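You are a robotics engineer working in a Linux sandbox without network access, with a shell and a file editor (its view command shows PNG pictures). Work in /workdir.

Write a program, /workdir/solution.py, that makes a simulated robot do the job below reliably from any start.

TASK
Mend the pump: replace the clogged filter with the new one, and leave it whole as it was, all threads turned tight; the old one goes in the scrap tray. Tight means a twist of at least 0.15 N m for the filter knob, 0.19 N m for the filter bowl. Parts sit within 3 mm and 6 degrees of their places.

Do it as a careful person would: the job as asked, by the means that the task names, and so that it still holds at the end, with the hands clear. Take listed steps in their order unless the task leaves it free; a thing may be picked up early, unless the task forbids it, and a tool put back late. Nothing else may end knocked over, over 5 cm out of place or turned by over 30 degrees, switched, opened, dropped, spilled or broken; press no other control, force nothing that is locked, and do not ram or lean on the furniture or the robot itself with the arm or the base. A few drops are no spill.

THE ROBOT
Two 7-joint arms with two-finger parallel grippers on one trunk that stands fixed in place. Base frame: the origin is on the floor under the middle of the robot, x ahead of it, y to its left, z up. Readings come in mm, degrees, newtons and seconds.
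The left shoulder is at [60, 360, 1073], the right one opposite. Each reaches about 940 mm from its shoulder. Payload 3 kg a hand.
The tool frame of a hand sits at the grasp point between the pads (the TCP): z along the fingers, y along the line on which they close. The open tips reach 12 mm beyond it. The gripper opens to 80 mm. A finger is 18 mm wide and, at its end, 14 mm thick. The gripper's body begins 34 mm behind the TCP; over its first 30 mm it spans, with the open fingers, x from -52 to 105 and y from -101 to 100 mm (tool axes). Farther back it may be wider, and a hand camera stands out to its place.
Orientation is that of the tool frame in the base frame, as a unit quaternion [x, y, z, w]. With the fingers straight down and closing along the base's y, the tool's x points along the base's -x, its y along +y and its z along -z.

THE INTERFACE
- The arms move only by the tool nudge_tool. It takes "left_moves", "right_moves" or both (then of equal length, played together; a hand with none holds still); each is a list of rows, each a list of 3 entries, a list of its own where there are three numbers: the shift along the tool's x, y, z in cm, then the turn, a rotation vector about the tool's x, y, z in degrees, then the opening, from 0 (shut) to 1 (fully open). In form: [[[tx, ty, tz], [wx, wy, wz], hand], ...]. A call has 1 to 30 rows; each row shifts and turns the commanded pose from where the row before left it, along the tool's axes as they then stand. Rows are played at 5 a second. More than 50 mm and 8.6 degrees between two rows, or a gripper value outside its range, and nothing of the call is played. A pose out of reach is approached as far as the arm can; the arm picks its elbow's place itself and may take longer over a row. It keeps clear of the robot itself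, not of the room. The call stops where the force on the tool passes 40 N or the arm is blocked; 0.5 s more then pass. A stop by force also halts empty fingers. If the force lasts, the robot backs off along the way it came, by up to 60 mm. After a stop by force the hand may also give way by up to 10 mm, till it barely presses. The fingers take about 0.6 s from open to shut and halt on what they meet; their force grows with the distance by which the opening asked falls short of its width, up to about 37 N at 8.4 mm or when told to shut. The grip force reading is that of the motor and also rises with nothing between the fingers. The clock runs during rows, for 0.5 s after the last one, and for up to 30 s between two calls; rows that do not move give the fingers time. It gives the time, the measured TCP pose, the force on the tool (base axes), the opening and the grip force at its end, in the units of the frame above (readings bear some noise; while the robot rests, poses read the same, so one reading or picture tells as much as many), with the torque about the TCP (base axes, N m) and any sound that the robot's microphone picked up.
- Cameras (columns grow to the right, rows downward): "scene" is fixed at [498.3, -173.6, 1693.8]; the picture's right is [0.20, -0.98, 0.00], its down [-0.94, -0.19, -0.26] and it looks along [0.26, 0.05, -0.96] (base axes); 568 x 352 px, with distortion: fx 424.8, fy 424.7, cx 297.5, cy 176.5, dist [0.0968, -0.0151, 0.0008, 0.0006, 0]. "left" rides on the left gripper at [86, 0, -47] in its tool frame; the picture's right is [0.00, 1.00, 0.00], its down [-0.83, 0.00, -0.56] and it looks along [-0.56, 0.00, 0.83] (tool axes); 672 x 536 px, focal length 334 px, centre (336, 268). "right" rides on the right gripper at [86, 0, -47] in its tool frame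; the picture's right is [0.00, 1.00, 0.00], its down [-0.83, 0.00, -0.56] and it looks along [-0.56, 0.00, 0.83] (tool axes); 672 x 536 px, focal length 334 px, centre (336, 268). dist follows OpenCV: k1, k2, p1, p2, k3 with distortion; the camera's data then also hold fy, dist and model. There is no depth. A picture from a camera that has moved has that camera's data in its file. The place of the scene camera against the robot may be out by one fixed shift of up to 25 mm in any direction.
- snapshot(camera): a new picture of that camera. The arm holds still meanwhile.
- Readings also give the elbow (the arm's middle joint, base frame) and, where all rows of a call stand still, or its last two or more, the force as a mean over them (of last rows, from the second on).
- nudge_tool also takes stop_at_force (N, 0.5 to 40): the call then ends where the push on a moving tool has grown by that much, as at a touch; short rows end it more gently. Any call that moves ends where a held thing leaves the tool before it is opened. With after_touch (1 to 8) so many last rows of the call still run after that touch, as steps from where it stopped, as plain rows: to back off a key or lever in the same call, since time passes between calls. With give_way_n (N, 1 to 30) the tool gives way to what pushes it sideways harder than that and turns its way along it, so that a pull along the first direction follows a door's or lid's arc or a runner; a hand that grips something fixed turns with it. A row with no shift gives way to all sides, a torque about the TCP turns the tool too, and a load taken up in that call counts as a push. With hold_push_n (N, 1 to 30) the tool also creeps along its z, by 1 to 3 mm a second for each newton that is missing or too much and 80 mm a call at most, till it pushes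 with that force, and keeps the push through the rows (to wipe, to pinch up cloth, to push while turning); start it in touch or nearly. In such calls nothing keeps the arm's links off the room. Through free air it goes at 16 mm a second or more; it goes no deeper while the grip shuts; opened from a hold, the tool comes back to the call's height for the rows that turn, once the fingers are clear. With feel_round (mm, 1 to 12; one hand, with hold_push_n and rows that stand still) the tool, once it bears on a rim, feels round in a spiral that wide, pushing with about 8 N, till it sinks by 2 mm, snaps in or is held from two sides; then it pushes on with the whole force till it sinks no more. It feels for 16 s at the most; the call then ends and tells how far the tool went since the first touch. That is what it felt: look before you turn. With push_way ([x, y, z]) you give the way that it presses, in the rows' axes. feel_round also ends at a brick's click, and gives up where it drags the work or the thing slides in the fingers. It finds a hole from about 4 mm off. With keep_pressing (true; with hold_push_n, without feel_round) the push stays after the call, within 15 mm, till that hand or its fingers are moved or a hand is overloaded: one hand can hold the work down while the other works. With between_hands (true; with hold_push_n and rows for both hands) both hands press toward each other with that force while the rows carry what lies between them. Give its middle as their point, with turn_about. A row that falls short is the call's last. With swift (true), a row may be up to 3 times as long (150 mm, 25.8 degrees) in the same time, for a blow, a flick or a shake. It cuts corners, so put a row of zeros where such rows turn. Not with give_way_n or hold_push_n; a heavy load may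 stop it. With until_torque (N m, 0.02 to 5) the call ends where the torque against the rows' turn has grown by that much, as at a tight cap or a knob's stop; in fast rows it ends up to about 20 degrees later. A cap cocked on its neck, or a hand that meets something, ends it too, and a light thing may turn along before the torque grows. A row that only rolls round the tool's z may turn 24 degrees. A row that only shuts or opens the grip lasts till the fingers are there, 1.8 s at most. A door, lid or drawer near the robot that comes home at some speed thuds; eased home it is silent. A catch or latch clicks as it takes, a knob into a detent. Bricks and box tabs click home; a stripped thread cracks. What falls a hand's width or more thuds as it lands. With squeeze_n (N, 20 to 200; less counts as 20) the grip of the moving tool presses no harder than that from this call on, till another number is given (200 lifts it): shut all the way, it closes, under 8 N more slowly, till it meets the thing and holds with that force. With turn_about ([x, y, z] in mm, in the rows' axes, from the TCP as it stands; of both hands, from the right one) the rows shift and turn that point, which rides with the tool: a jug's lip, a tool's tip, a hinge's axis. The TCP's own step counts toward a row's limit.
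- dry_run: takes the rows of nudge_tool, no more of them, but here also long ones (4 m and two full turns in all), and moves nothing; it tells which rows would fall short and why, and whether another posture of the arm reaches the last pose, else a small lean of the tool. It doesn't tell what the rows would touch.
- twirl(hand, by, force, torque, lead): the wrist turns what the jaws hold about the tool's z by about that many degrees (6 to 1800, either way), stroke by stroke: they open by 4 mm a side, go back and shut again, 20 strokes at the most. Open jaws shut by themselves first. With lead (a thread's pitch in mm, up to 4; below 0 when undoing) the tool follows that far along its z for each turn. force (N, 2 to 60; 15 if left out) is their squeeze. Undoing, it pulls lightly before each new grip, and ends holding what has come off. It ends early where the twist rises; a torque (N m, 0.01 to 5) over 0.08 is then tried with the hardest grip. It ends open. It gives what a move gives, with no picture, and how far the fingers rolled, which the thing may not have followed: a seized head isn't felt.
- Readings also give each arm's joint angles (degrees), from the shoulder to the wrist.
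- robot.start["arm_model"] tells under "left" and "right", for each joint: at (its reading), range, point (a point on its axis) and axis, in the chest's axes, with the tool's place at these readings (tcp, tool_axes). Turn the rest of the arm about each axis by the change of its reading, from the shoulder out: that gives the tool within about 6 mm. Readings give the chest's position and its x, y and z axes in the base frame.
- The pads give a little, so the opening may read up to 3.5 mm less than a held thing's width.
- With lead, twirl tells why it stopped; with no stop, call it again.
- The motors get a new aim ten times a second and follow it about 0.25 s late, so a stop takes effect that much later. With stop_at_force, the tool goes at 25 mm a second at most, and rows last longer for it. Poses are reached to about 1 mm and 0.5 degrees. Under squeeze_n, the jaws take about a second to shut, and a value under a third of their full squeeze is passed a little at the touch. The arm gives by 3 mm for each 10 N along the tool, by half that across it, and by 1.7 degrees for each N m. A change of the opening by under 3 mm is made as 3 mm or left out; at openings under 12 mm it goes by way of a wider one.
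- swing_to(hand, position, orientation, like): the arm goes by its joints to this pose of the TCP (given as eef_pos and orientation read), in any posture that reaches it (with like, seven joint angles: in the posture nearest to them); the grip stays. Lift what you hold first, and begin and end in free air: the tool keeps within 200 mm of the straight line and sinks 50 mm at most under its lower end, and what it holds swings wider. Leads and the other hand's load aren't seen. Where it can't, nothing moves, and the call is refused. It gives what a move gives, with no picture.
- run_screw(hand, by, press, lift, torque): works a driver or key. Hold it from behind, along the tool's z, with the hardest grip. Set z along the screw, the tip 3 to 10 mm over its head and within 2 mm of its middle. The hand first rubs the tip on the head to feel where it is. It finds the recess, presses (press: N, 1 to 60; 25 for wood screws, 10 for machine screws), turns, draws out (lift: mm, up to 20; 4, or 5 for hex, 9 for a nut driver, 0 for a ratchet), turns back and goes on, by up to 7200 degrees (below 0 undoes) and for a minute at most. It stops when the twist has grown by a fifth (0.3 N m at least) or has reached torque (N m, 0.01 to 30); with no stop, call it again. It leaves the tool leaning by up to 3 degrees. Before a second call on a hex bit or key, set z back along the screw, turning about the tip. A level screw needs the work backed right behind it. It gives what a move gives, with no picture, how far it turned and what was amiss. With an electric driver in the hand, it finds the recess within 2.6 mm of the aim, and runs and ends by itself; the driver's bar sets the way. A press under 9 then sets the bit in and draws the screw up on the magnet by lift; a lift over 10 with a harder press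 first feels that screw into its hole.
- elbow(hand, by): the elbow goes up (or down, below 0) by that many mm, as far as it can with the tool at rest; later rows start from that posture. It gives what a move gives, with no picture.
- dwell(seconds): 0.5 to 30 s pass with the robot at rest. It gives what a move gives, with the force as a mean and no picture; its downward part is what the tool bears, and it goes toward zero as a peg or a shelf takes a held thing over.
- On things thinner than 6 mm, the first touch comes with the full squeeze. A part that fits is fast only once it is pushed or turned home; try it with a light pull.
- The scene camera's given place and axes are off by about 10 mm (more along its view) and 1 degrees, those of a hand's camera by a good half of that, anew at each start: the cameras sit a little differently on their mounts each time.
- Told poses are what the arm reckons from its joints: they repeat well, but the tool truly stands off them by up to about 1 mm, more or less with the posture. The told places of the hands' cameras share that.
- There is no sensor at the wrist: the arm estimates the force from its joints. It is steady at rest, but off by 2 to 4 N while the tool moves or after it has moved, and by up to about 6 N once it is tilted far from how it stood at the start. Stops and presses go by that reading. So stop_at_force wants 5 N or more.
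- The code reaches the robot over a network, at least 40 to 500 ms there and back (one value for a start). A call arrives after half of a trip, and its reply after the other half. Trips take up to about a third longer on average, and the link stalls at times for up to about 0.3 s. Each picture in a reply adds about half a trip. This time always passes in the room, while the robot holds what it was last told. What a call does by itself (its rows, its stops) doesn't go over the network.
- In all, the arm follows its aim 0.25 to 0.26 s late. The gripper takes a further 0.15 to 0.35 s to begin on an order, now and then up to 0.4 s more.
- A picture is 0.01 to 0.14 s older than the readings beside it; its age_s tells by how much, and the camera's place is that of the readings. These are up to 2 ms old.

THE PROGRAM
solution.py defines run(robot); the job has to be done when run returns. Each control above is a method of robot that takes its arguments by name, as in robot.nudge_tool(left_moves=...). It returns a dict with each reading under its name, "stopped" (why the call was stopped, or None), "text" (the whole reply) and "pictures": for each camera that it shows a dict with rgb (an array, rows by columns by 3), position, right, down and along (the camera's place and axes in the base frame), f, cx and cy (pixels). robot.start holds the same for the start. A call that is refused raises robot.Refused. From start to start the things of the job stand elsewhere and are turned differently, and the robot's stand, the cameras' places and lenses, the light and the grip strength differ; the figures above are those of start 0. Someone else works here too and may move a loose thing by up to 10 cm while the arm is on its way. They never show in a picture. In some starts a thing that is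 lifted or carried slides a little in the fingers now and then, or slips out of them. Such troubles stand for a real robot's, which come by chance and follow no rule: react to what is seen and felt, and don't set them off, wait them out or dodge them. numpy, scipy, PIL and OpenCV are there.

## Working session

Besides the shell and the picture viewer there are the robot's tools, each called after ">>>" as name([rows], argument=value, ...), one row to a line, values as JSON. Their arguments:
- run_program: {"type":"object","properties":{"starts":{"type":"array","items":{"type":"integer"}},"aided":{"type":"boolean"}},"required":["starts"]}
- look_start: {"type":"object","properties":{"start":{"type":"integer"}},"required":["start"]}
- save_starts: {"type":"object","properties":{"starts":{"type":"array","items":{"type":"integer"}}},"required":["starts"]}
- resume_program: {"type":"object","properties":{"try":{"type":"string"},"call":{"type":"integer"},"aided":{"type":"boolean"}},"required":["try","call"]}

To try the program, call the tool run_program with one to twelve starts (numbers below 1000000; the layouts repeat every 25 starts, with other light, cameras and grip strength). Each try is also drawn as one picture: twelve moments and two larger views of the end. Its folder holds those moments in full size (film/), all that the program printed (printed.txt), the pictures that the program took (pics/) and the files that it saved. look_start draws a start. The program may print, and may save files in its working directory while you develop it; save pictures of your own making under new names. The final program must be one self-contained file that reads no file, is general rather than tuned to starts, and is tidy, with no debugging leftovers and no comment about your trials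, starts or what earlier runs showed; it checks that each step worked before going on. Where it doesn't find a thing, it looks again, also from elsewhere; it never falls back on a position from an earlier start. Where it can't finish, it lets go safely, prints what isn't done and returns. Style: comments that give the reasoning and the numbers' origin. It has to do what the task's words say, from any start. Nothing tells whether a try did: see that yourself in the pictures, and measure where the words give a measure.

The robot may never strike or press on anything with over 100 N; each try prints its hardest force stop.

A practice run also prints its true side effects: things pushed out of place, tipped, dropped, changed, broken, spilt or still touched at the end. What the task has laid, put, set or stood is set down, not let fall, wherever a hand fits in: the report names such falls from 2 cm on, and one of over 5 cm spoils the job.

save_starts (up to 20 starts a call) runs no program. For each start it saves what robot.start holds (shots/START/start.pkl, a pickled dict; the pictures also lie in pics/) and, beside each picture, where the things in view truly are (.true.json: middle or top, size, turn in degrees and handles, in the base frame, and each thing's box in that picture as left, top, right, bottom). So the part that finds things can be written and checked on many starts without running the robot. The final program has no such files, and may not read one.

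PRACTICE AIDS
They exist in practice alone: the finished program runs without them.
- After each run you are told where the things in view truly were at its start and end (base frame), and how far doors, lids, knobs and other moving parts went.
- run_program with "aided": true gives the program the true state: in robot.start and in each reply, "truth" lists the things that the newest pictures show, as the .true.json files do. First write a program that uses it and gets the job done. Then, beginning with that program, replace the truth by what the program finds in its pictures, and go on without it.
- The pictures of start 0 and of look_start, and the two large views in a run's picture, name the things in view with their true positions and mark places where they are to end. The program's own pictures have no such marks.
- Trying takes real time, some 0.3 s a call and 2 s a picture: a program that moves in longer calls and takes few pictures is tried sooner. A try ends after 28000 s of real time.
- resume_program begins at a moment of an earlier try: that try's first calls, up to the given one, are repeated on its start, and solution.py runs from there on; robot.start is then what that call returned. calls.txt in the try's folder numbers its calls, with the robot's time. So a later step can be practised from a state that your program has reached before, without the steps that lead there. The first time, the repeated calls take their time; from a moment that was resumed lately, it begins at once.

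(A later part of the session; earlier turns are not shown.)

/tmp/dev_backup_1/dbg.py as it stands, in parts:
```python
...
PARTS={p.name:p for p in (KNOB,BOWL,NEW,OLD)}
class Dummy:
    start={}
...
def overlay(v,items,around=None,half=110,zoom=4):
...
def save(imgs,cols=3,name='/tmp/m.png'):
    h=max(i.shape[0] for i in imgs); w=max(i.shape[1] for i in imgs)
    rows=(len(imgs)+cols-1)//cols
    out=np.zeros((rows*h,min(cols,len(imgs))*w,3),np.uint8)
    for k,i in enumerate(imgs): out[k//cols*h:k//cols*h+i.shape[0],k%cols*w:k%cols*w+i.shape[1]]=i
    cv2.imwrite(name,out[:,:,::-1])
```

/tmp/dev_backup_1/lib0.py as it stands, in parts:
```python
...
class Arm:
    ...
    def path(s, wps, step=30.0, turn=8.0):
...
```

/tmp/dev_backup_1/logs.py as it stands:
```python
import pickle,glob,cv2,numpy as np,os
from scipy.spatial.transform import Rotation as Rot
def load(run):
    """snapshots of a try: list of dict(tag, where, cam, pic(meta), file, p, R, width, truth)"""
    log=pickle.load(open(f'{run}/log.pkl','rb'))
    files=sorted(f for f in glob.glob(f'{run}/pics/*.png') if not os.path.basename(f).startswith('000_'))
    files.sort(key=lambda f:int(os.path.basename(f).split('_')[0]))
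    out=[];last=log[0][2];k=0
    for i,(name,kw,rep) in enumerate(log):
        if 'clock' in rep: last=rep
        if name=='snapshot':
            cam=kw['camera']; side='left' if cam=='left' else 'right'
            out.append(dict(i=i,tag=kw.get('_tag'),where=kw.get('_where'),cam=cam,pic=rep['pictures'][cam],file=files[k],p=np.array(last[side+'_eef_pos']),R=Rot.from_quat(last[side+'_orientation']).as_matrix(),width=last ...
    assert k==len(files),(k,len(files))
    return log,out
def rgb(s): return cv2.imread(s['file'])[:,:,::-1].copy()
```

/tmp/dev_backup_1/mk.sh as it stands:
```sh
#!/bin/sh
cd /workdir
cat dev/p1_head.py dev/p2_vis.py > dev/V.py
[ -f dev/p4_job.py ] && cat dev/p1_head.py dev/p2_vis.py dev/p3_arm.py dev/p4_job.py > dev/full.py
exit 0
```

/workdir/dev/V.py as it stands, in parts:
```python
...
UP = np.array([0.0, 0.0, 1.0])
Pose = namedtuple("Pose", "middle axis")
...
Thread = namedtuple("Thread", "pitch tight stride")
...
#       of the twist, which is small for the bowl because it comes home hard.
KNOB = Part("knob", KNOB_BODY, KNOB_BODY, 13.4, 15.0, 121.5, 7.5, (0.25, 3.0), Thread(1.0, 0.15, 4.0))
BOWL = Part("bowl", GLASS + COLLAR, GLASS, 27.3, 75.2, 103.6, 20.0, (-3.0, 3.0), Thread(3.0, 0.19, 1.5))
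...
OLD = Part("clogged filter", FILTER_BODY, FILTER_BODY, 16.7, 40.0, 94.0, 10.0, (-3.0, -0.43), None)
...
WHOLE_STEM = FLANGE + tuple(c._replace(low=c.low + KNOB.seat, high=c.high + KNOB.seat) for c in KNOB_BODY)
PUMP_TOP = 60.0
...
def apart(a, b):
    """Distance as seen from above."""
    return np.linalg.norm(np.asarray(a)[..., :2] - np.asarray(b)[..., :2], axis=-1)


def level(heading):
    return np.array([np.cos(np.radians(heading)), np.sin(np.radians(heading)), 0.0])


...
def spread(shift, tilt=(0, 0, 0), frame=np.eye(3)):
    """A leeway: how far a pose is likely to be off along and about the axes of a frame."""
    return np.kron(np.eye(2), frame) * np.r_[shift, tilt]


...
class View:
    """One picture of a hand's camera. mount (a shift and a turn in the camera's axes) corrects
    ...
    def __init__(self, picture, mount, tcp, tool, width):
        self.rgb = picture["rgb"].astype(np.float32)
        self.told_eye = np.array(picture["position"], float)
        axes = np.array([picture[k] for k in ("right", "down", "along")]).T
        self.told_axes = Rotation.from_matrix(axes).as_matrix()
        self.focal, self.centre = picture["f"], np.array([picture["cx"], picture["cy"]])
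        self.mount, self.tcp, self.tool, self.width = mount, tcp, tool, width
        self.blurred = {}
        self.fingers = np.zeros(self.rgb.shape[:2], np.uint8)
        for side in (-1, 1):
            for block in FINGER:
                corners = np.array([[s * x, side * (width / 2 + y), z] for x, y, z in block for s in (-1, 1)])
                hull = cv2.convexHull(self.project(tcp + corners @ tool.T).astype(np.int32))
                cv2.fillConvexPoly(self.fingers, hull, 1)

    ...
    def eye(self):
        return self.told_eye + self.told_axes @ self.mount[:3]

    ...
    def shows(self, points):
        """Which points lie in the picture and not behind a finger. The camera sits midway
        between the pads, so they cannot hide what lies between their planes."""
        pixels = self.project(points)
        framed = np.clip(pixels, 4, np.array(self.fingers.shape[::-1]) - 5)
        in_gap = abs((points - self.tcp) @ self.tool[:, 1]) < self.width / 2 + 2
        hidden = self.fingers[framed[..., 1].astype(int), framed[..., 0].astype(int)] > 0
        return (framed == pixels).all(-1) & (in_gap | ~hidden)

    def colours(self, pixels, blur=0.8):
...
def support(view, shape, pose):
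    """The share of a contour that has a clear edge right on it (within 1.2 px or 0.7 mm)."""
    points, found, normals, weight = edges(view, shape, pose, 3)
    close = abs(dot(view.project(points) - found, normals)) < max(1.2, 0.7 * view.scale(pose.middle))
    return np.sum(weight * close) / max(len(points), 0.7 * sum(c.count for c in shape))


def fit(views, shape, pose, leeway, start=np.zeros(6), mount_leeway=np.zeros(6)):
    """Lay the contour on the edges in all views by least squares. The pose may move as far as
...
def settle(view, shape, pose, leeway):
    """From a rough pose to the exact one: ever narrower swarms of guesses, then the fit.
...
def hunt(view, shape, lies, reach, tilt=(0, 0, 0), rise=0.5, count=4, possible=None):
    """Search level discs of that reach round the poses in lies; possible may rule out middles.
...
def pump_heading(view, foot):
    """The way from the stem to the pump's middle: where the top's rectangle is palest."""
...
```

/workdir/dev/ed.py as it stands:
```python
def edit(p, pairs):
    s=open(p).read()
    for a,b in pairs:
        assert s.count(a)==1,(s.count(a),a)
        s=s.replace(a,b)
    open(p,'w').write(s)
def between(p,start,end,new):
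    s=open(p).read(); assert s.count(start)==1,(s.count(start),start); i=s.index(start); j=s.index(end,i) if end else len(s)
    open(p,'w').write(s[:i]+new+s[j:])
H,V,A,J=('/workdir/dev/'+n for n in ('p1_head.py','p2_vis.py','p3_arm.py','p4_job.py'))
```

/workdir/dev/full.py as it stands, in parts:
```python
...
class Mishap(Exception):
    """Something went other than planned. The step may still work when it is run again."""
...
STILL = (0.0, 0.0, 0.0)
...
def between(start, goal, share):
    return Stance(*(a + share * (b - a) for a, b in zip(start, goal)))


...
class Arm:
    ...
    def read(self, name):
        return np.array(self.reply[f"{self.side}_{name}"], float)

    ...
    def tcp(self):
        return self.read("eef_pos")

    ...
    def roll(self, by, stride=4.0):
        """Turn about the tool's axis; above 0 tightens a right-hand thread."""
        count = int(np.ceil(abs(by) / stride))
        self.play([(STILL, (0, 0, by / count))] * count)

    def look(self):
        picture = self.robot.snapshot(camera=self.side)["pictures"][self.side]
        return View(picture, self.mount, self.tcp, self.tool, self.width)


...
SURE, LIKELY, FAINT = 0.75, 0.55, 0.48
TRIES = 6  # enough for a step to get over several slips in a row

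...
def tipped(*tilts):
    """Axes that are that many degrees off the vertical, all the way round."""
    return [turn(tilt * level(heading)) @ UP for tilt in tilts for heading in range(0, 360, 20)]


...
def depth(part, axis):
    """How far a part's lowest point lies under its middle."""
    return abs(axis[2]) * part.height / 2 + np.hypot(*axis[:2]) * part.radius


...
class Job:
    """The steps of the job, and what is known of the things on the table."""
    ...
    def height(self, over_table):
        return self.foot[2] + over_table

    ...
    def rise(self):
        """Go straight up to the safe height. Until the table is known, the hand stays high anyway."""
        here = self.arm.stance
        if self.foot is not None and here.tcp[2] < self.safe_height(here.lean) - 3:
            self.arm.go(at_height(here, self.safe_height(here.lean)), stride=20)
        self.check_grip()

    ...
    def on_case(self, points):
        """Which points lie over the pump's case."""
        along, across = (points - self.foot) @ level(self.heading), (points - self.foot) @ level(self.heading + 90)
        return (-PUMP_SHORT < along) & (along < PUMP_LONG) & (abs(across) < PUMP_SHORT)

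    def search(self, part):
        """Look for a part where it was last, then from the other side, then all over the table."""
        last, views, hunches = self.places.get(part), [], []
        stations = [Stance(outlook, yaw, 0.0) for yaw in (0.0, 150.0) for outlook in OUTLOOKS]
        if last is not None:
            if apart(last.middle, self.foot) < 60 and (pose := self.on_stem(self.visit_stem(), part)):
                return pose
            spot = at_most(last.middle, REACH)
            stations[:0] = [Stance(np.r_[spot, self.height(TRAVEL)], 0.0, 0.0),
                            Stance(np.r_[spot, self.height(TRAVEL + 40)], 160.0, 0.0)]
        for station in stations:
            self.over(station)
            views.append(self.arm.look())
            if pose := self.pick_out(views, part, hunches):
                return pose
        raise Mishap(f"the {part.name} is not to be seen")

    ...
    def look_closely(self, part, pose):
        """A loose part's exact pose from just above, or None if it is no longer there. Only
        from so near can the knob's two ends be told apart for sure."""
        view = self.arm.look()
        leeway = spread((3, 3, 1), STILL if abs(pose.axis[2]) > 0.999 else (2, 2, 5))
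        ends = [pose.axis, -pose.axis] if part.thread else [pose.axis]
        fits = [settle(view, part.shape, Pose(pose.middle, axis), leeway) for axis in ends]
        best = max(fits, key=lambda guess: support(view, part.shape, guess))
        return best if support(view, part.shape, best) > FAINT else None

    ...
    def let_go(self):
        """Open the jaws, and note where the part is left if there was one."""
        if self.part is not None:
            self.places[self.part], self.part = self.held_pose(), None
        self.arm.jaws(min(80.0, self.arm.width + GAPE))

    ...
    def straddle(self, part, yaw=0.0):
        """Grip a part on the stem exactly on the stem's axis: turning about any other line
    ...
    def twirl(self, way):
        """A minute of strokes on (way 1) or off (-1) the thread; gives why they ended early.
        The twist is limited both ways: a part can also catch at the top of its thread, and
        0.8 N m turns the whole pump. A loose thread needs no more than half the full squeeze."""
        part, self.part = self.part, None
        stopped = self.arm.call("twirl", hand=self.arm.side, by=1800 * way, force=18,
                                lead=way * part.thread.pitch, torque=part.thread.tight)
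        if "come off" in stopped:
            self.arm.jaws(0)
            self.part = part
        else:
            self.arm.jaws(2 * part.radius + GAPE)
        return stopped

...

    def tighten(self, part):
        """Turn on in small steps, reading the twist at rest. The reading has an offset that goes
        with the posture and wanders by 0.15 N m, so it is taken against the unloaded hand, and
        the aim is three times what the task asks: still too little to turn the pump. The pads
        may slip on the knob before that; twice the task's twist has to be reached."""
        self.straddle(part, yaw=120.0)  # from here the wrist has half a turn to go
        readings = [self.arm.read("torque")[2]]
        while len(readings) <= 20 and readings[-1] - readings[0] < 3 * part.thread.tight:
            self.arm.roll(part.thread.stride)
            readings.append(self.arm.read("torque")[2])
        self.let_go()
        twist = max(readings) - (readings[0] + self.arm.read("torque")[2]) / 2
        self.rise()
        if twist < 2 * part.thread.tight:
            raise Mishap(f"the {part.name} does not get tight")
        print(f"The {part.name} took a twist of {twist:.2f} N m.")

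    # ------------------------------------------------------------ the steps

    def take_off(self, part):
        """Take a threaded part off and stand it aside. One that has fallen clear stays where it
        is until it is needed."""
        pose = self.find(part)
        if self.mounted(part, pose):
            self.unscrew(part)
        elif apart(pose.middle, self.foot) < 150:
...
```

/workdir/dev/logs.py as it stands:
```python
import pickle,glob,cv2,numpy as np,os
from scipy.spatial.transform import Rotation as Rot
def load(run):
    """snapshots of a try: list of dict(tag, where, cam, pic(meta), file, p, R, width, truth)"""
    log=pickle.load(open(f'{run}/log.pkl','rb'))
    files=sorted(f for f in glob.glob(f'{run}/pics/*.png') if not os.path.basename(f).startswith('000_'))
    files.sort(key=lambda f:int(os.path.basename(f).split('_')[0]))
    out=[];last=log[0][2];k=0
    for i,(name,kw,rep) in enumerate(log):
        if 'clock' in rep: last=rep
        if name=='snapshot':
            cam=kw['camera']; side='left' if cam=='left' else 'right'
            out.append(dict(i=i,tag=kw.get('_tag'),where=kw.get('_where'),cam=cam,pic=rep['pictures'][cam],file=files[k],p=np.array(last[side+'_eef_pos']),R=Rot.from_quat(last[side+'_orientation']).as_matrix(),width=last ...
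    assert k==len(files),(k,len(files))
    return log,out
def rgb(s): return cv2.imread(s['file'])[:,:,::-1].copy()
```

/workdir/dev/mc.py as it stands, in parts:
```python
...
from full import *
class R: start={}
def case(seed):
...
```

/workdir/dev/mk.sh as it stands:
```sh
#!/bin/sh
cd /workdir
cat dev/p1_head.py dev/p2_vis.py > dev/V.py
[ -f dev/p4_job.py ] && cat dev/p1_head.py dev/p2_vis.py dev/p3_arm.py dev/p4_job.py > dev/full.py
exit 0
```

```bash
cd /workdir; cat > /tmp/e.py <<'E'
from ed import *
between(J,'    def tighten(self, part):','    # ------------------------------------------------------------ the steps','''    def tighten(self, part):
        """Turn on in small steps, reading the twist at rest, until it is firm; on the knob the
        pads may slip before that, which does no harm. The reading has an offset that goes with
        the posture and wanders by 0.15 N m. So it is taken as a mean of three and against the
        unloaded hand, and it has to come to twice what the task asks."""
        self.straddle(part, yaw=120.0)  # from here the wrist has half a turn to go
        most = unloaded = self.arm.read("torque")[2]
        readings = [unloaded] * 2
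        for _ in range(20):  # twice the turn that a thread takes from first touch to firm
            self.arm.roll(part.thread.stride)
            readings.append(self.arm.read("torque")[2])
            most = max(most, np.mean(readings[-3:]))
            if most - unloaded > FIRM:
                break
        self.let_go()
        twist = most - (unloaded + self.arm.read("torque")[2]) / 2
        self.rise()
        if twist < 2 * part.thread.tight:
            raise Mishap(f"the {part.name} does not get tight")
        print(f"The {part.name} took a twist of {twist:.2f} N m.")

''')
edit(J,[('''TRIES = 6''','''FIRM = 0.65  # a twist that is well over tight, yet under the 0.8 that turns the whole pump
TRIES = 6'''),
('''        The twist is limited both ways: a part can also catch at the top of its thread, and
        0.8 N m turns the whole pump. A loose thread needs no more than half the full squeeze."""''',
'''        The twist is limited both ways, as a part can also catch at the top of its thread and
        would then turn the whole pump. A loose thread needs no more than half the full squeeze."""'''),
('for _ in range(20):  # twice the turn that a thread takes from first touch to firm','for _ in range(20):  # about twice what it takes from a first rise of the twist to firm')])
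E
dev/py /tmp/e.py && dev/mk.sh; awk 'length>120{print FILENAME": "FNR": "length}' dev/full.py; cp dev/full.py solution.py; python3 -m py_compile solution.py; md5sum solution.py
```

```text
5920d94cb539b2b391e3b38f65d9ed34  solution.py
```

>>> run_program(starts=[2012,2113,2214,2315,2416,2517,2618,2719,2820,2921,3022,3123], aided=false)

```text
start 2012: the program ran to its end; ended at 931 s after 340 calls; force stops 0; side effects: none; picture: runs/058_start2012/film.png
truly, at the start (base frame, mm): vacuum therapy pump middle [819.0, -127.0, 802.0], turned -73.0 degrees; filter middle [739.0, -392.0, 764.0], turned -107.0 degrees; filter knob middle [829.0, -161.0, 861.0], turned -73.0 degrees; filter bowl middle [829.0, -161.0, 844.0], turned -73.0 degrees; clogged filter middle [829.0, -161.0, 834.0], turned -73.0 degrees; scrap top [827.0, 110.0, 744.0], turned -102.0 degrees; scrap tray middle [827.0, 110.0, 754.0], turned -102.0 degrees
truly, at the end (base frame, mm): vacuum therapy pump middle [819.0, -127.0, 802.0], turned -75.0 degrees; filter middle [829.0, -161.0, 834.0], turned -110.0 degrees; filter knob middle [828.0, -161.0, 861.0], turned 158.0 degrees; filter bowl middle [828.0, -161.0, 844.0], turned 102.0 degrees; clogged filter middle [806.0, 108.0, 764.0], turned -72.0 degrees; scrap top [827.0, 110.0, 744.0], turned -102.0 degrees; spares tray middle [800.0, -379.0, 746.0], turned -107.0 degrees
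Trying to take the knob off: it slipped out of the fingers.
The knob took a twist of 0.41 N m.
The bowl took a twist of 0.69 N m.
Done: the filter is changed, and knob and bowl are tight.

start 2113: the program ran to its end; ended at 1033 s after 321 calls; force stops 0; side effects: none; picture: runs/058_start2113/film.png
truly, at the start (base frame, mm): vacuum therapy pump middle [843.0, -177.0, 802.0], turned -129.0 degrees; filter middle [733.0, -466.0, 764.0], turned -73.0 degrees; filter knob middle [820.0, -205.0, 861.0], turned -129.0 degrees; filter bowl middle [820.0, -205.0, 844.0], turned -129.0 degrees; clogged filter middle [820.0, -205.0, 834.0], turned -129.0 degrees; scrap top [835.0, 61.0, 744.0], turned -92.0 degrees; scrap tray middle [835.0, 61.0, 754.0], turned -92.0 degrees
truly, at the end (base frame, mm): vacuum therapy pump middle [842.0, -179.0, 802.0], turned -131.0 degrees; filter middle [818.0, -206.0, 834.0], turned -74.0 degrees; filter knob middle [819.0, -207.0, 861.0], turned 72.0 degrees; filter bowl middle [819.0, -207.0, 844.0], turned -130.0 degrees; clogged filter middle [808.0, 60.0, 764.0], turned -130.0 degrees; scrap top [835.0, 61.0, 744.0], turned -92.0 degrees; spares tray middle [777.0, -422.0, 746.0], turned -73.0 degrees
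The knob took a twist of 0.57 N m.
The bowl took a twist of 0.80 N m.
Done: the filter is changed, and knob and bowl are tight.

start 2214: the program ran to its end; ended at 929 s after 338 calls; force stops 0; side effects: none; picture: runs/058_start2214/film.png
truly, at the start (base frame, mm): vacuum therapy pump middle [678.0, -131.0, 802.0], turned -91.0 degrees; filter middle [767.0, -366.0, 764.0], turned -83.0 degrees; filter knob middle [677.0, -167.0, 861.0], turned -91.0 degrees; filter bowl middle [677.0, -167.0, 844.0], turned -91.0 degrees; clogged filter middle [677.0, -167.0, 834.0], turned -91.0 degrees; scrap top [824.0, 89.0, 744.0], turned -94.0 degrees; scrap tray middle [824.0, 89.0, 754.0], turned -94.0 degrees
truly, at the end (base frame, mm): vacuum therapy pump middle [678.0, -132.0, 802.0], turned -91.0 degrees; filter middle [678.0, -168.0, 834.0], turned -94.0 degrees; filter knob middle [677.0, -168.0, 861.0], turned -179.0 degrees; filter bowl middle [677.0, -168.0, 844.0], turned 88.0 degrees; clogged filter middle [797.0, 92.0, 764.0], turned -61.0 degrees; scrap top [824.0, 89.0, 744.0], turned -94.0 degrees; spares tray middle [818.0, -330.0, 746.0], turned -83.0 degrees
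The knob took a twist of 0.44 N m.
The bowl took a twist of 0.65 N m.
Done: the filter is changed, and knob and bowl are tight.

start 2315: the program ran to its end; ended at 855 s after 309 calls; force stops 0; side effects: none; picture: runs/058_start2315/film.png
truly, at the start (base frame, mm): vacuum therapy pump middle [656.0, -222.0, 802.0], turned -121.0 degrees; filter middle [750.0, -498.0, 764.0], turned -101.0 degrees; filter knob middle [637.0, -252.0, 861.0], turned -121.0 degrees; filter bowl middle [637.0, -252.0, 844.0], turned -121.0 degrees; clogged filter middle [637.0, -252.0, 834.0], turned -121.0 degrees; scrap top [838.0, -17.0, 744.0], turned -95.0 degrees
truly, at the end (base frame, mm): vacuum therapy pump middle [656.0, -222.0, 802.0], turned -124.0 degrees; filter middle [635.0, -252.0, 834.0], turned -104.0 degrees; filter knob middle [636.0, -252.0, 861.0], turned -103.0 degrees; filter bowl middle [636.0, -252.0, 844.0], turned 55.0 degrees; clogged filter middle [806.0, -16.0, 764.0], turned -126.0 degrees; scrap top [838.0, -17.0, 744.0], turned -95.0 degrees; scrap tray middle [838.0, -17.0, 754.0], turned -95.0 degrees
The knob took a twist of 0.60 N m.
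The bowl took a twist of 0.91 N m.
Done: the filter is changed, and knob and bowl are tight.

start 2416: the program ran to its end; ended at 948 s after 354 calls; force stops 0; side effects: none; picture: runs/058_start2416/film.png
truly, at the start (base frame, mm): vacuum therapy pump middle [716.0, -137.0, 802.0], turned -31.0 degrees; filter middle [736.0, -423.0, 764.0], turned -82.0 degrees; filter knob middle [747.0, -156.0, 861.0], turned -31.0 degrees; filter bowl middle [747.0, -156.0, 844.0], turned -31.0 degrees; clogged filter middle [747.0, -156.0, 834.0], turned -31.0 degrees; scrap top [776.0, 70.0, 744.0], turned -91.0 degrees; scrap tray middle [776.0, 70.0, 754.0], turned -91.0 degrees
truly, at the end (base frame, mm): vacuum therapy pump middle [717.0, -137.0, 802.0], turned -35.0 degrees; filter middle [747.0, -157.0, 834.0], turned -86.0 degrees; filter knob middle [747.0, -157.0, 861.0], turned -150.0 degrees; filter bowl middle [747.0, -157.0, 844.0], turned -86.0 degrees; clogged filter middle [761.0, 70.0, 764.0], turned -31.0 degrees; scrap top [776.0, 70.0, 744.0], turned -91.0 degrees; spares tray middle [786.0, -386.0, 746.0], turned -82.0 degrees; scrap tray middle [776.0, 70.0, 754.0], turned -91.0 degrees
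The knob took a twist of 0.35 N m.
Trying to screw the bowl on tight: it slipped out of the fingers.
The bowl took a twist of 0.83 N m.
Done: the filter is changed, and knob and bowl are tight.

start 2517: the program ran to its end; ended at 885 s after 314 calls; force stops 0; side effects: none; picture: runs/058_start2517/film.png
truly, at the start (base frame, mm): vacuum therapy pump middle [745.0, -132.0, 802.0], turned -45.0 degrees; filter middle [779.0, -410.0, 764.0], turned -81.0 degrees; filter knob middle [770.0, -157.0, 861.0], turned -45.0 degrees; filter bowl middle [770.0, -157.0, 844.0], turned -45.0 degrees; clogged filter middle [770.0, -157.0, 834.0], turned -45.0 degrees; scrap top [829.0, 87.0, 744.0], turned -96.0 degrees; scrap tray middle [829.0, 87.0, 754.0], turned -96.0 degrees; spares tray middle [828.0, -372.0, 746.0], turned -81.0 degrees
truly, at the end (base frame, mm): vacuum therapy pump middle [745.0, -132.0, 802.0], turned -47.0 degrees; filter middle [769.0, -159.0, 834.0], turned -83.0 degrees; filter knob middle [770.0, -158.0, 861.0], turned 179.0 degrees; filter bowl middle [770.0, -158.0, 844.0], turned 133.0 degrees; clogged filter middle [802.0, 91.0, 764.0], turned -15.0 degrees; scrap top [829.0, 87.0, 744.0], turned -96.0 degrees; spares tray middle [828.0, -372.0, 746.0], turned -81.0 degrees
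The knob took a twist of 0.66 N m.
The bowl took a twist of 0.73 N m.
Done: the filter is changed, and knob and bowl are tight.

start 2618: the program ran to its end; ended at 1308 s after 468 calls; force stops 0; side effects: none; picture: runs/058_start2618/film.png
truly, at the start (base frame, mm): vacuum therapy pump middle [684.0, -120.0, 802.0], turned -131.0 degrees; filter middle [755.0, -417.0, 764.0], turned -80.0 degrees; filter knob middle [661.0, -147.0, 861.0], turned -131.0 degrees; filter bowl middle [661.0, -147.0, 844.0], turned -131.0 degrees; clogged filter middle [661.0, -147.0, 834.0], turned -131.0 degrees; scrap top [814.0, 97.0, 744.0], turned -64.0 degrees; scrap tray middle [814.0, 97.0, 754.0], turned -64.0 degrees; spares tray middle [804.0, -378.0, 746.0], turned -80.0 degrees
truly, at the end (base frame, mm): 
Trying to put the clogged filter in the scrap tray: it slipped out of the fingers.
Trying to put the clogged filter in the scrap tray: there is no clear way for the hand to get there.
The knob took a twist of 0.46 N m.
Trying to screw the bowl on tight: it slipped out of the fingers.
Trying to screw the bowl on tight: it slipped out of the fingers.
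Trying to screw the bowl on tight: it slipped out of the fingers.
The bowl took a twist of 0.69 N m.
Done: the filter is changed, and knob and bowl are tight.

start 2719: the program ran to its end; ended at 949 s after 319 calls; force stops 0; side effects: none; picture: runs/058_start2719/film.png
truly, at the start (base frame, mm): vacuum therapy pump middle [764.0, -116.0, 802.0], turned -85.0 degrees; filter middle [762.0, -350.0, 764.0], turned -99.0 degrees; filter knob middle [767.0, -152.0, 861.0], turned -85.0 degrees; filter bowl middle [767.0, -152.0, 844.0], turned -85.0 degrees; clogged filter middle [767.0, -152.0, 834.0], turned -85.0 degrees; scrap top [771.0, 93.0, 744.0], turned -56.0 degrees; scrap tray middle [771.0, 93.0, 754.0], turned -56.0 degrees
truly, at the end (base frame, mm): vacuum therapy pump middle [763.0, -117.0, 802.0], turned -84.0 degrees; filter middle [767.0, -152.0, 834.0], turned -101.0 degrees; filter knob middle [766.0, -153.0, 861.0], turned 165.0 degrees; filter bowl middle [766.0, -153.0, 844.0], turned -45.0 degrees; clogged filter middle [757.0, 93.0, 764.0], turned -81.0 degrees; scrap top [771.0, 93.0, 744.0], turned -56.0 degrees; spares tray middle [821.0, -328.0, 746.0], turned -99.0 degrees
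The knob took a twist of 0.43 N m.
The bowl took a twist of 0.85 N m.
Done: the filter is changed, and knob and bowl are tight.

start 2820: the program ran to its end; ended at 903 s after 301 calls; force stops 0; side effects: none; picture: runs/058_start2820/film.png
truly, at the start (base frame, mm): vacuum therapy pump middle [728.0, -140.0, 802.0], turned -101.0 degrees; filter middle [749.0, -370.0, 764.0], turned -100.0 degrees; filter knob middle [721.0, -176.0, 861.0], turned -101.0 degrees; filter bowl middle [721.0, -176.0, 844.0], turned -101.0 degrees; clogged filter middle [721.0, -176.0, 834.0], turned -101.0 degrees; scrap top [739.0, 62.0, 744.0], turned -113.0 degrees; scrap tray middle [739.0, 62.0, 754.0], turned -113.0 degrees; spares tray middle [809.0, -350.0, 746.0], turned -100.0 degrees
truly, at the end (base frame, mm): vacuum therapy pump middle [727.0, -141.0, 802.0], turned -102.0 degrees; filter middle [719.0, -177.0, 834.0], turned -101.0 degrees; filter knob middle [719.0, -176.0, 861.0], turned -146.0 degrees; filter bowl middle [719.0, -176.0, 844.0], turned 77.0 degrees; clogged filter middle [738.0, 60.0, 764.0], turned -70.0 degrees; scrap top [739.0, 62.0, 744.0], turned -113.0 degrees; spares tray middle [809.0, -350.0, 746.0], turned -100.0 degrees; scrap tray middle [739.0, 62.0, 754.0], turned -113.0 degrees
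The knob took a twist of 0.49 N m.
The bowl took a twist of 0.84 N m.
Done: the filter is changed, and knob and bowl are tight.

start 2921: the program ran to its end; ended at 881 s after 319 calls; force stops 0; side effects: none; picture: runs/058_start2921/film.png
truly, at the start (base frame, mm): vacuum therapy pump middle [756.0, -142.0, 802.0], turned -106.0 degrees; filter middle [759.0, -407.0, 764.0], turned -73.0 degrees; filter knob middle [746.0, -177.0, 861.0], turned -106.0 degrees; filter bowl middle [746.0, -177.0, 844.0], turned -106.0 degrees; clogged filter middle [746.0, -177.0, 834.0], turned -106.0 degrees; scrap top [801.0, 88.0, 744.0], turned -66.0 degrees; scrap tray middle [801.0, 88.0, 754.0], turned -66.0 degrees; spares tray middle [804.0, -363.0, 746.0], turned -73.0 degrees
truly, at the end (base frame, mm): vacuum therapy pump middle [755.0, -143.0, 802.0], turned -107.0 degrees; filter middle [744.0, -178.0, 834.0], turned -75.0 degrees; filter knob middle [744.0, -178.0, 861.0], turned 143.0 degrees; filter bowl middle [744.0, -178.0, 844.0], turned 89.0 degrees; clogged filter middle [770.0, 71.0, 764.0], turned -106.0 degrees; scrap top [801.0, 88.0, 744.0], turned -66.0 degrees; spares tray middle [804.0, -363.0, 746.0], turned -73.0 degrees
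The knob took a twist of 0.46 N m.
The bowl took a twist of 0.75 N m.
Done: the filter is changed, and knob and bowl are tight.

start 3022: the program ran to its end; ended at 859 s after 318 calls; force stops 0; side effects: none; picture: runs/058_start3022/film.png
truly, at the start (base frame, mm): vacuum therapy pump middle [764.0, -120.0, 802.0], turned -115.0 degrees; filter middle [776.0, -421.0, 764.0], turned -82.0 degrees; filter knob middle [749.0, -153.0, 861.0], turned -115.0 degrees; filter bowl middle [749.0, -153.0, 844.0], turned -115.0 degrees; clogged filter middle [749.0, -153.0, 834.0], turned -115.0 degrees; scrap top [776.0, 102.0, 744.0], turned -64.0 degrees
truly, at the end (base frame, mm): vacuum therapy pump middle [764.0, -120.0, 802.0], turned -116.0 degrees; filter middle [748.0, -152.0, 834.0], turned -80.0 degrees; filter knob middle [748.0, -152.0, 861.0], turned 145.0 degrees; filter bowl middle [748.0, -152.0, 844.0], turned 62.0 degrees; clogged filter middle [760.0, 88.0, 764.0], turned -82.0 degrees; scrap top [776.0, 102.0, 744.0], turned -64.0 degrees; spares tray middle [826.0, -383.0, 746.0], turned -82.0 degrees
The knob took a twist of 0.47 N m.
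The bowl took a twist of 0.90 N m.
Done: the filter is changed, and knob and bowl are tight.

start 3123: the program ran to its end; ended at 902 s after 319 calls; force stops 0; side effects: none; picture: runs/058_start3123/film.png
truly, at the start (base frame, mm): vacuum therapy pump middle [765.0, -113.0, 802.0], turned -90.0 degrees; filter middle [729.0, -375.0, 764.0], turned -93.0 degrees; filter knob middle [765.0, -149.0, 861.0], turned -90.0 degrees; filter bowl middle [765.0, -149.0, 844.0], turned -90.0 degrees; clogged filter middle [765.0, -149.0, 834.0], turned -90.0 degrees; scrap top [761.0, 93.0, 744.0], turned -101.0 degrees; scrap tray middle [761.0, 93.0, 754.0], turned -101.0 degrees; spares tray middle [786.0, -348.0, 746.0], turned -93.0 degrees
truly, at the end (base frame, mm): vacuum therapy pump middle [774.0, -114.0, 802.0], turned -106.0 degrees; filter middle [764.0, -149.0, 834.0], turned -109.0 degrees; filter knob middle [764.0, -149.0, 861.0], turned 144.0 degrees; filter bowl middle [764.0, -149.0, 844.0], turned -108.0 degrees; clogged filter middle [763.0, 94.0, 764.0], turned -58.0 degrees; scrap top [761.0, 93.0, 744.0], turned -101.0 degrees; spares tray middle [786.0, -348.0, 746.0], turned -93.0 degrees
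The knob took a twist of 0.57 N m.
The bowl took a twist of 0.57 N m.
Done: the filter is changed, and knob and bowl are tight.
```

View /workdir/runs/058_start2618/film.png

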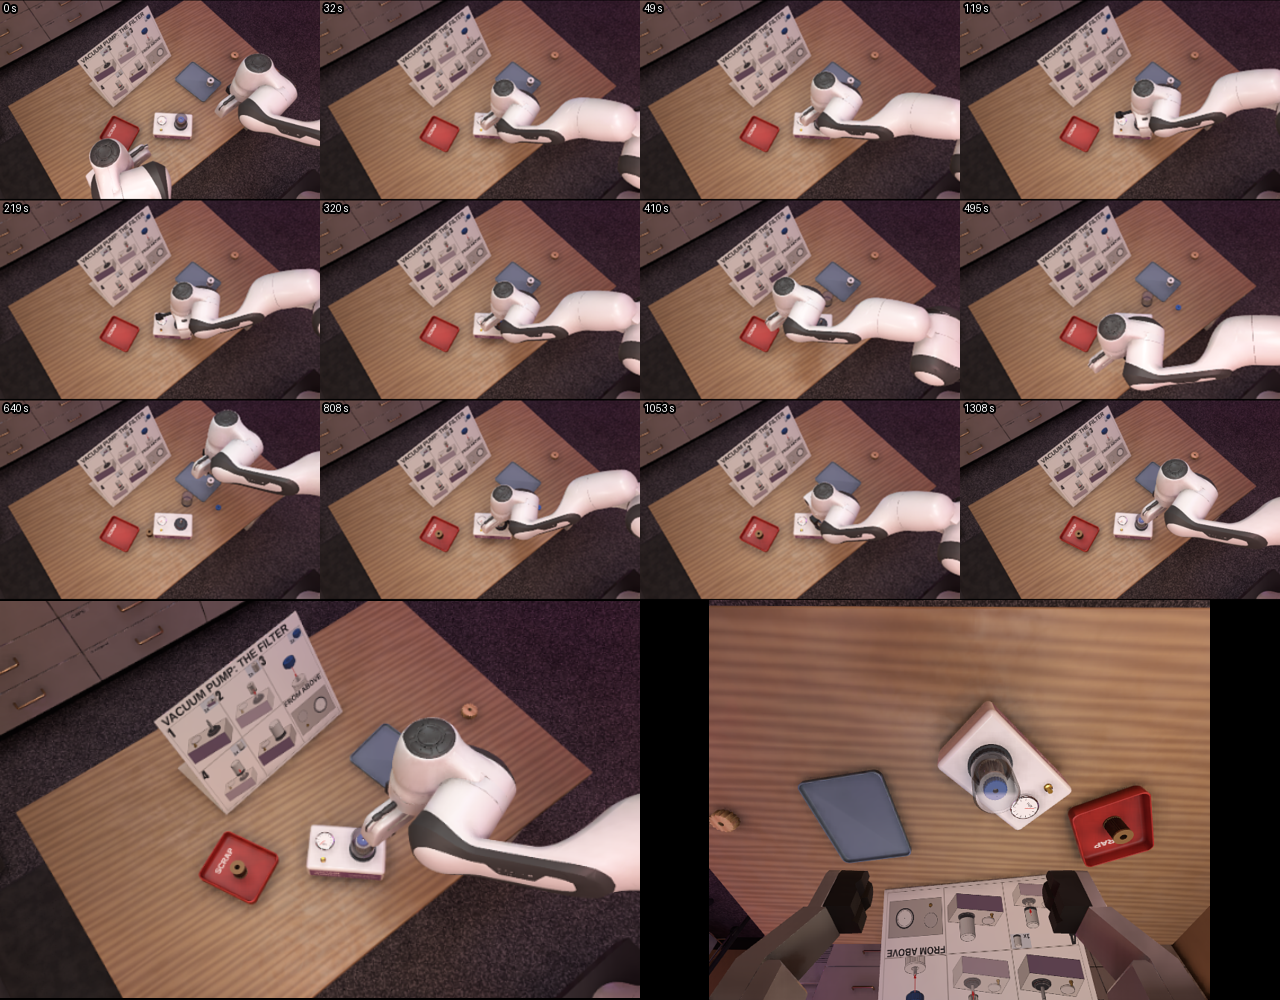

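```bash
cd /workdir; cp solution.py dev/final_v2.py; ls runs/058_start3123/pics/*.png | tail -14 | xargs -n1 basename | tr '\n' ' '; echo; cat runs/058_start3123/pics/$(ls runs/058_start3123/pics | grep json | tail -1); echo; ls runs/058_start2618 runs/058_start2618/film; tail -n 12 runs/058_start2618/calls.txt; ls runs/058_start2618/pics/*.png | tail -6
```

```text
178_right.png 186_right.png 206_right.png 224_right.png 243_right.png 272_right.png 274_right.png 278_right.png 285_right.png 294_right.png 313_right.png 344_right.png 346_right.png 348_right.png 
{"position": [595.5, 41.3, 986.7], "right": [0.0032, 1.0, 0.0098], "down": [0.8276, -0.0081, 0.5613], "along": [0.5614, 0.0063, -0.8276], "f": 334.2, "cx": 336.0, "cy": 268.0, "age_s": 0.03}
runs/058_start2618:
calls.txt
film
film.png
pics
printed.txt
solution.py

runs/058_start2618/film:
00_0s.png
01_32s.png
02_49s.png
03_119s.png
04_219s.png
05_320s.png
06_410s.png
07_495s.png
08_640s.png
09_808s.png
10_1053s.png
11_1308s.png
457 1293.0 s nudge_tool
458 1293.9 s nudge_tool
459 1294.8 s nudge_tool
460 1296.1 s nudge_tool
461 1297.6 s nudge_tool
462 1301.1 s nudge_tool
463 1301.3 s snapshot
464 1303.3 s nudge_tool
465 1303.5 s snapshot
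466 1305.1 s nudge_tool
467 1305.3 s snapshot
468 1308.3 s nudge_tool
runs/058_start2618/pics/456_right.png
runs/058_start2618/pics/464_right.png
runs/058_start2618/pics/484_right.png
runs/058_start2618/pics/502_right.png
runs/058_start2618/pics/504_right.png
runs/058_start2618/pics/506_right.png
```

```bash
cd /workdir; cat > dev/raw.py <<'E'
"""Views from a try without a log."""
from dbg import *
import json,glob,os
def views(run,mount=None):
    mount=np.zeros(6) if mount is None else mount
    out={}
    for f in sorted(glob.glob(f'{run}/pics/*_right.png')):
        k=int(os.path.basename(f).split('_')[0])
        if k==0: continue
        pic=json.load(open(f[:-3]+'json')); pic['rgb']=cv2.imread(f)[:,:,::-1].copy()
        A=np.array([pic[n] for n in ('right','down','along')]).T
        C=np.array([[0,1,0],[-.829,0,-.559],[-.559,0,.829]]).T
        tool=Rotation.from_matrix(A@C.T).as_matrix(); tcp=np.array(pic['position'])-tool@[86,0,-47]
        out[k]=View(pic,mount,tcp,tool,60.0)
    return out
E
cat > /tmp/g.py <<'E'
from raw import *
vs=views('runs/058_start3123'); foot=np.array([764.5,-149,740.])
for k,v in vs.items():
    if apart(v.tcp,foot)<10 and v.tcp[2]>930: print(k,pump_heading(v,foot),end=' | ')
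print()
vs=views('runs/058_start2618')
ks=[k for k in vs if 100<k<260]
print([(k,vs[k].tcp.round().astype(int).tolist()) for k in ks])
imgs=[]
for k in ks[:24]:
    im=cv2.resize(vs[k].rgb.astype(np.uint8),None,fx=.47,fy=.47,interpolation=cv2.INTER_AREA); cv2.putText(im,str(k),(4,18),0,.6,(255,255,0),2); imgs.append(im)
save(imgs,6)
E
dev/py /tmp/g.py; awk '{printf "%s:%s:%s ", $1,$2,substr($4,1,5)}' runs/058_start3123/calls.txt | tr ' ' '\n' | grep -E "snaps|twirl" | tail -n 20 | tr '\n' ' '; echo; awk '$2>360 && $2<760 && ($4=="snapshot"||$4=="dwell"){printf "%s:%s:%s ", $1,$2,substr($4,1,5)}' runs/058_start2618/calls.txt
```

```text
6 90 | 8 92 | 11 86 | 13 86 | 31 88 | 33 86 | 60 86 | 62 86 | 76 86 | 87 86 | 114 86 | 116 86 | 164 86 | 186 86 | 206 86 | 224 86 | 243 94 | 272 86 | 285 88 | 294 86 | 313 94 | 344 74 | 
[(116, [683, 21, 949]), (118, [662, -148, 940]), (120, [660, -149, 940]), (147, [684, 19, 950]), (150, [724, -34, 940]), (152, [723, -34, 980]), (157, [728, -16, 820]), (161, [718, -21, 940]), (163, [717, -21, 980]), (166, [591, -190, 1060]), (168, [562, -481, 1060]), (171, [561, 40, 1058]), (174, [701, -331, 1059]), (179, [793, -629, 814]), (182, [758, -609, 940]), (184, [757, -609, 981]), (187, [593, -190, 1061]), (189, [561, -479, 1060]), (193, [562, 40, 1060]), (196, [701, -331, 1060]), (201, [793, -613, 823]), (204, [759, -603, 941]), (206, [758, -603, 978]), (208, [590, -191, 1059]), (211, [562, -481, 1059]), (214, [562, 40, 1060]), (230, [685, 19, 949]), (232, [694, 25, 941]), (234, [693, 24, 980]), (239, [728, -14, 820])]
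144:456.9:snaps 148:462.1:snaps 155:473.7:snaps 163:482.7:snaps 170:554.3:twirl 182:571.1:snaps 187:641.4:twirl 199:659.6:snaps 205:691.8:twirl 217:711.5:snaps 245:740.7:snaps 247:743.0:snaps 251:747.9:snaps 258:759.8:snaps 266:771.4:snaps 272:839.7:twirl 284:858.9:snaps 314:894.1:snaps 316:896.5:snaps 318:898.5:snaps 
96:375.5:snaps 98:378.6:snaps 100:380.9:snaps 122:403.2:dwell 126:407.9:snaps 128:409.7:snaps 130:419.3:snaps 135:426.7:snaps 138:431.4:snaps 140:440.9:snaps 142:459.9:snaps 144:477.4:snaps 146:495.2:snaps 149:517.5:snaps 153:530.0:snaps 156:534.0:snaps 158:541.9:snaps 160:559.1:snaps 162:576.8:snaps 165:596.8:snaps 168:620.6:snaps 172:644.7:snaps 175:649.0:snaps 177:657.0:snaps 179:673.6:snaps 181:689.7:snaps 184:707.4:snaps 196:727.4:dwell 199:730.6:snaps 201:732.4:snaps 203:740.4:snaps 208:747.6:snaps 
```

View /tmp/m.png

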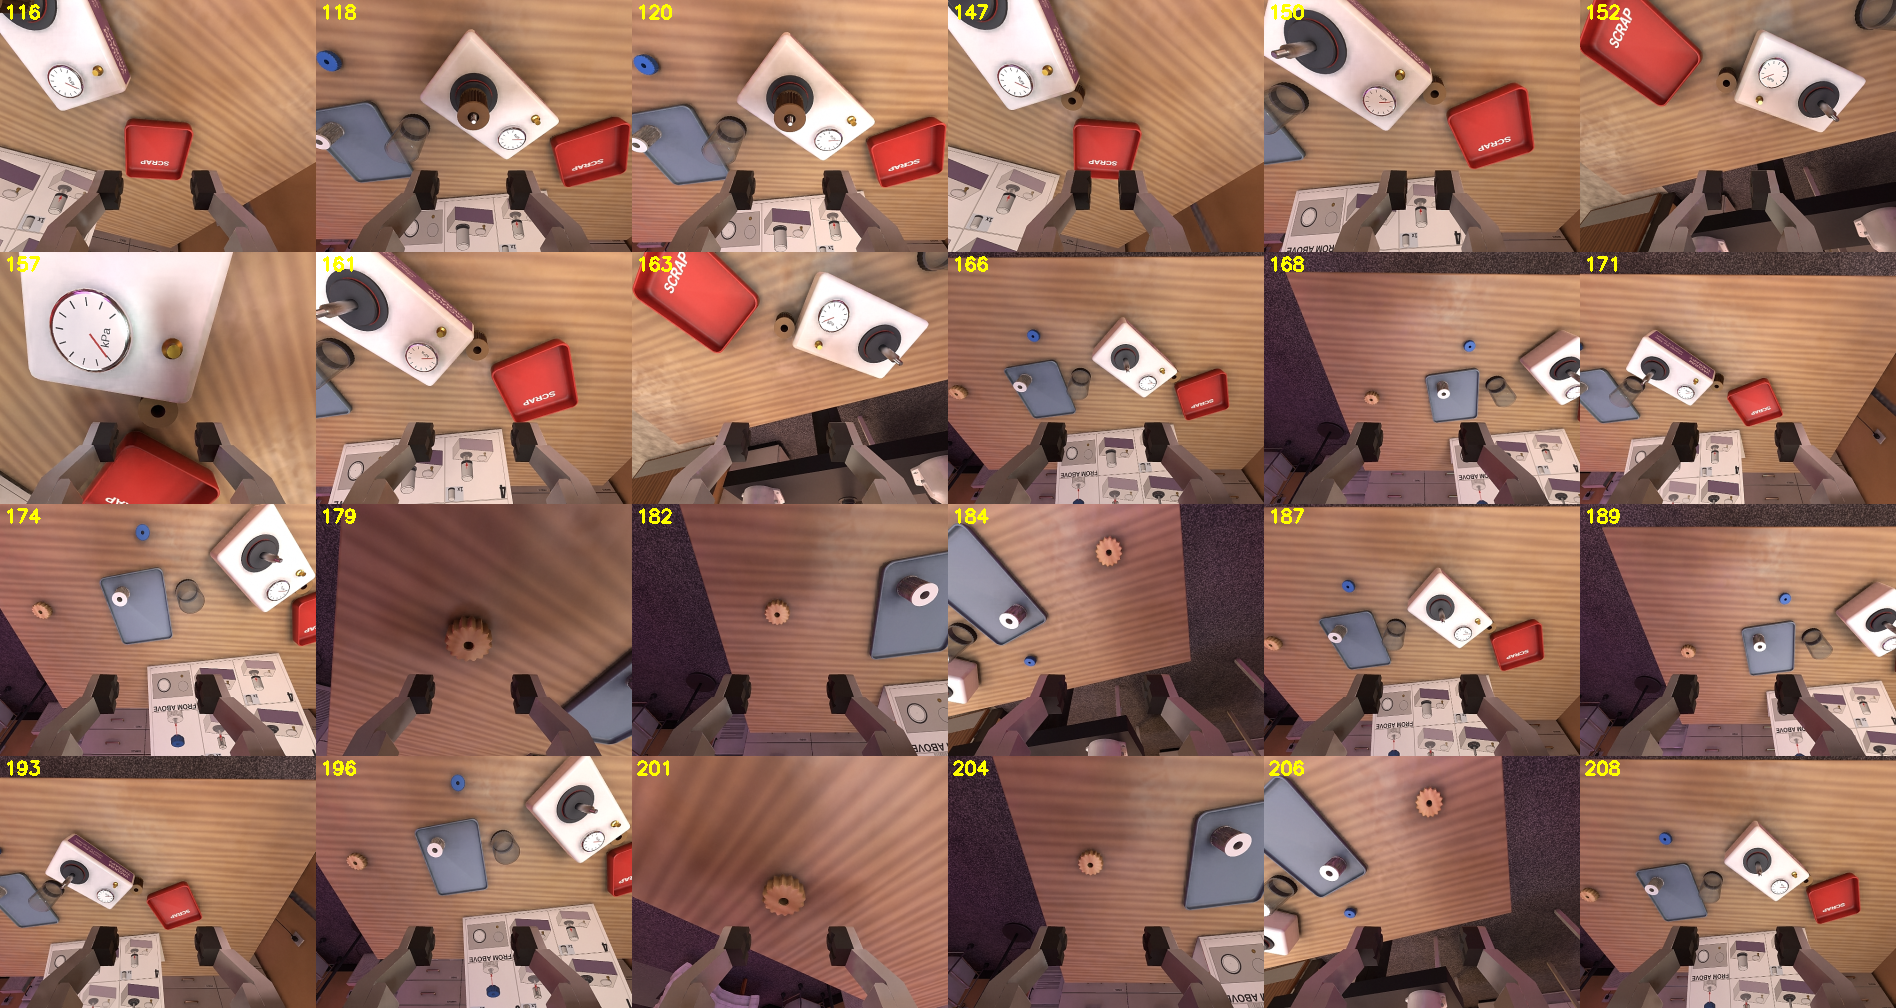

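```bash
cd /workdir; cat > /tmp/e.py <<'E'
from ed import *
between(J,'    def tighten(self, part):','    # ------------------------------------------------------------ the steps','''    def tighten(self, part):
        """Turn on in small steps, reading the twist at rest. The reading has an offset that goes
        with the posture and wanders by 0.15 N m. So it is taken against the unloaded hand, the
        aim is three times what the task asks, and two more steps follow. The pads may slip on
        the knob before that; two readings have to show twice the task's twist. There are 15
        steps at most, because from about 0.6 N m on the whole pump can turn along."""
        self.straddle(part, yaw=120.0)  # from here the wrist has half a turn to go
        readings = [self.arm.read("torque")[2]]
        aim = readings[0] + 3 * part.thread.tight
        while len(readings) <= 15 and all(reading < aim for reading in readings[:-2]):
            self.arm.roll(part.thread.stride)
            readings.append(self.arm.read("torque")[2])
        self.let_go()
        twist = sorted(readings)[-2] - (readings[0] + self.arm.read("torque")[2]) / 2
        self.rise()
        if twist < 2 * part.thread.tight:
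            raise Mishap(f"the {part.name} does not get tight")
        print(f"The {part.name} took a twist of {twist:.2f} N m.")

''')
edit(J,[('''FIRM = 0.65  # a twist that is well over tight, yet under the 0.8 that turns the whole pump
''',''),
('''    def search(self, part):
''','''    def behind_case(self, eye, points):
        """Which points the case hides: they lie under its top, and the sight line crosses that."""
        top = self.height(PUMP_TOP)
        crossing = eye + (points - eye) * (eye[2] - top) / np.maximum(eye[2] - points[..., 2:], 1.0)
        return (points[..., 2] < top - 5) & self.on_case(crossing)

    def search(self, part):
'''),
('''        from so near can the knob's two ends be told apart for sure."""
        view = self.arm.look()
''','''        from so near can the knob's two ends be told apart for sure. The camera is low here, so
        the pump may hide some of a part that stands close to it."""
        view = self.arm.look()
        view.screen = self.behind_case
''')])
edit(H,[('Thread(1.0, 0.15, 4.0)','Thread(1.0, 0.15, 6.0)')])
edit(V,[('''        self.blurred = {}
''','''        self.blurred = {}
        self.screen = None  # may be set to tell which points a thing in the room hides from an eye
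'''),
('''        """Which points lie in the picture and not behind a finger. The camera sits midway
        between the pads, so they cannot hide what lies between their planes."""
''','''        """Which points lie in the picture and not behind a finger or the screen. The camera sits
        midway between the pads, so they cannot hide what lies between their planes."""
'''),
('''        hidden = self.fingers[framed[..., 1].astype(int), framed[..., 0].astype(int)] > 0
        return (framed == pixels).all(-1) & (in_gap | ~hidden)
''','''        hidden = (self.fingers[framed[..., 1].astype(int), framed[..., 0].astype(int)] > 0) & ~in_gap
        if self.screen:
            hidden |= self.screen(self.eye, points)
        return (framed == pixels).all(-1) & ~hidden
''')])
E
dev/py /tmp/e.py && dev/mk.sh; sed -i 's/^class Dummy:/class Dummy:\n    Refused=KeyError/' dev/dbg.py; sed -i 's/^class R: start={}/class R: start={}; Refused=KeyError/' dev/mc.py; cat > /tmp/g.py <<'E'
from raw import *
vs=views('runs/058_start2618'); foot=np.array([661,-147,740.])
# the camera's mount from the four calibration views
cal=[v for k,v in vs.items() if k<14 and apart(v.tcp,foot)<20]
seen=[hunt(v,WHOLE_STEM,[Pose(foot+z*UP,UP) for z in (-10,10)],35,rise=8,count=2)[0][1].middle for v in cal]
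m=cal[0].mount; m[:3]=np.mean([v.told_axes.T@(foot-s) for v,s in zip(cal,seen)],0)
foot=fit(cal,WHOLE_STEM,Pose(foot,UP),spread((2,2,0)),mount_leeway=np.repeat([5,.5],3)).middle; print(m,foot)
job=Job(Dummy()); job.foot=foot; job.heading=pump_heading(vs[118],foot); print(job.heading)
imgs=[]
for k in (157,239,179,201):
    v=vs[k]; v.width=51.4
    best={}
    for screen in (None,job.behind_case):
        v.screen=screen; res=[]
        for ax in [UP]+([level(h) for h in range(0,180,30)]+tipped(22,45)[::3] if k in (179,201) else []):
            for dx in ((0,) if k in (157,239) else (-8,0,8)):
                pose=Pose(np.r_[v.tcp[:2]+[dx,0],742+depth(OLD,ax)],ax)
                p=settle(v,OLD.shape,pose,spread((3,3,1),STILL if ax[2]>.999 else (2,2,5))); res.append((support(v,OLD.shape,p),p))
        s,p=max(res,key=lambda r:r[0]); print(k,bool(screen),round(s,2),p.middle,p.axis)
    imgs.append(overlay(v,[(OLD.shape,p)],half=90,zoom=2))
save(imgs,4)
E
dev/py /tmp/g.py
```

```text
[ 0.91  4.47 -5.72 -0.13 -0.05  0.04] [ 660.86 -147.53  740.  ]
50
157 False 0.44 [727.66 -15.16 760.98] [0. 0. 1.]
157 True 0.57 [727.66 -15.24 761.08] [0. 0. 1.]
239 False 0.48 [727.53 -15.48 760.25] [0. 0. 1.]
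239 True 0.6 [727.5  -15.6  760.42] [0. 0. 1.]
179 False 0.41 [ 794.4  -631.54  766.02] [-0.44 -0.28  0.85]
179 True 0.41 [ 794.4  -631.54  766.02] [-0.44 -0.28  0.85]
201 False 0.39 [ 792.06 -616.23  765.64] [-0.34  0.32  0.89]
201 True 0.39 [ 792.06 -616.23  765.64] [-0.34  0.32  0.89]
```

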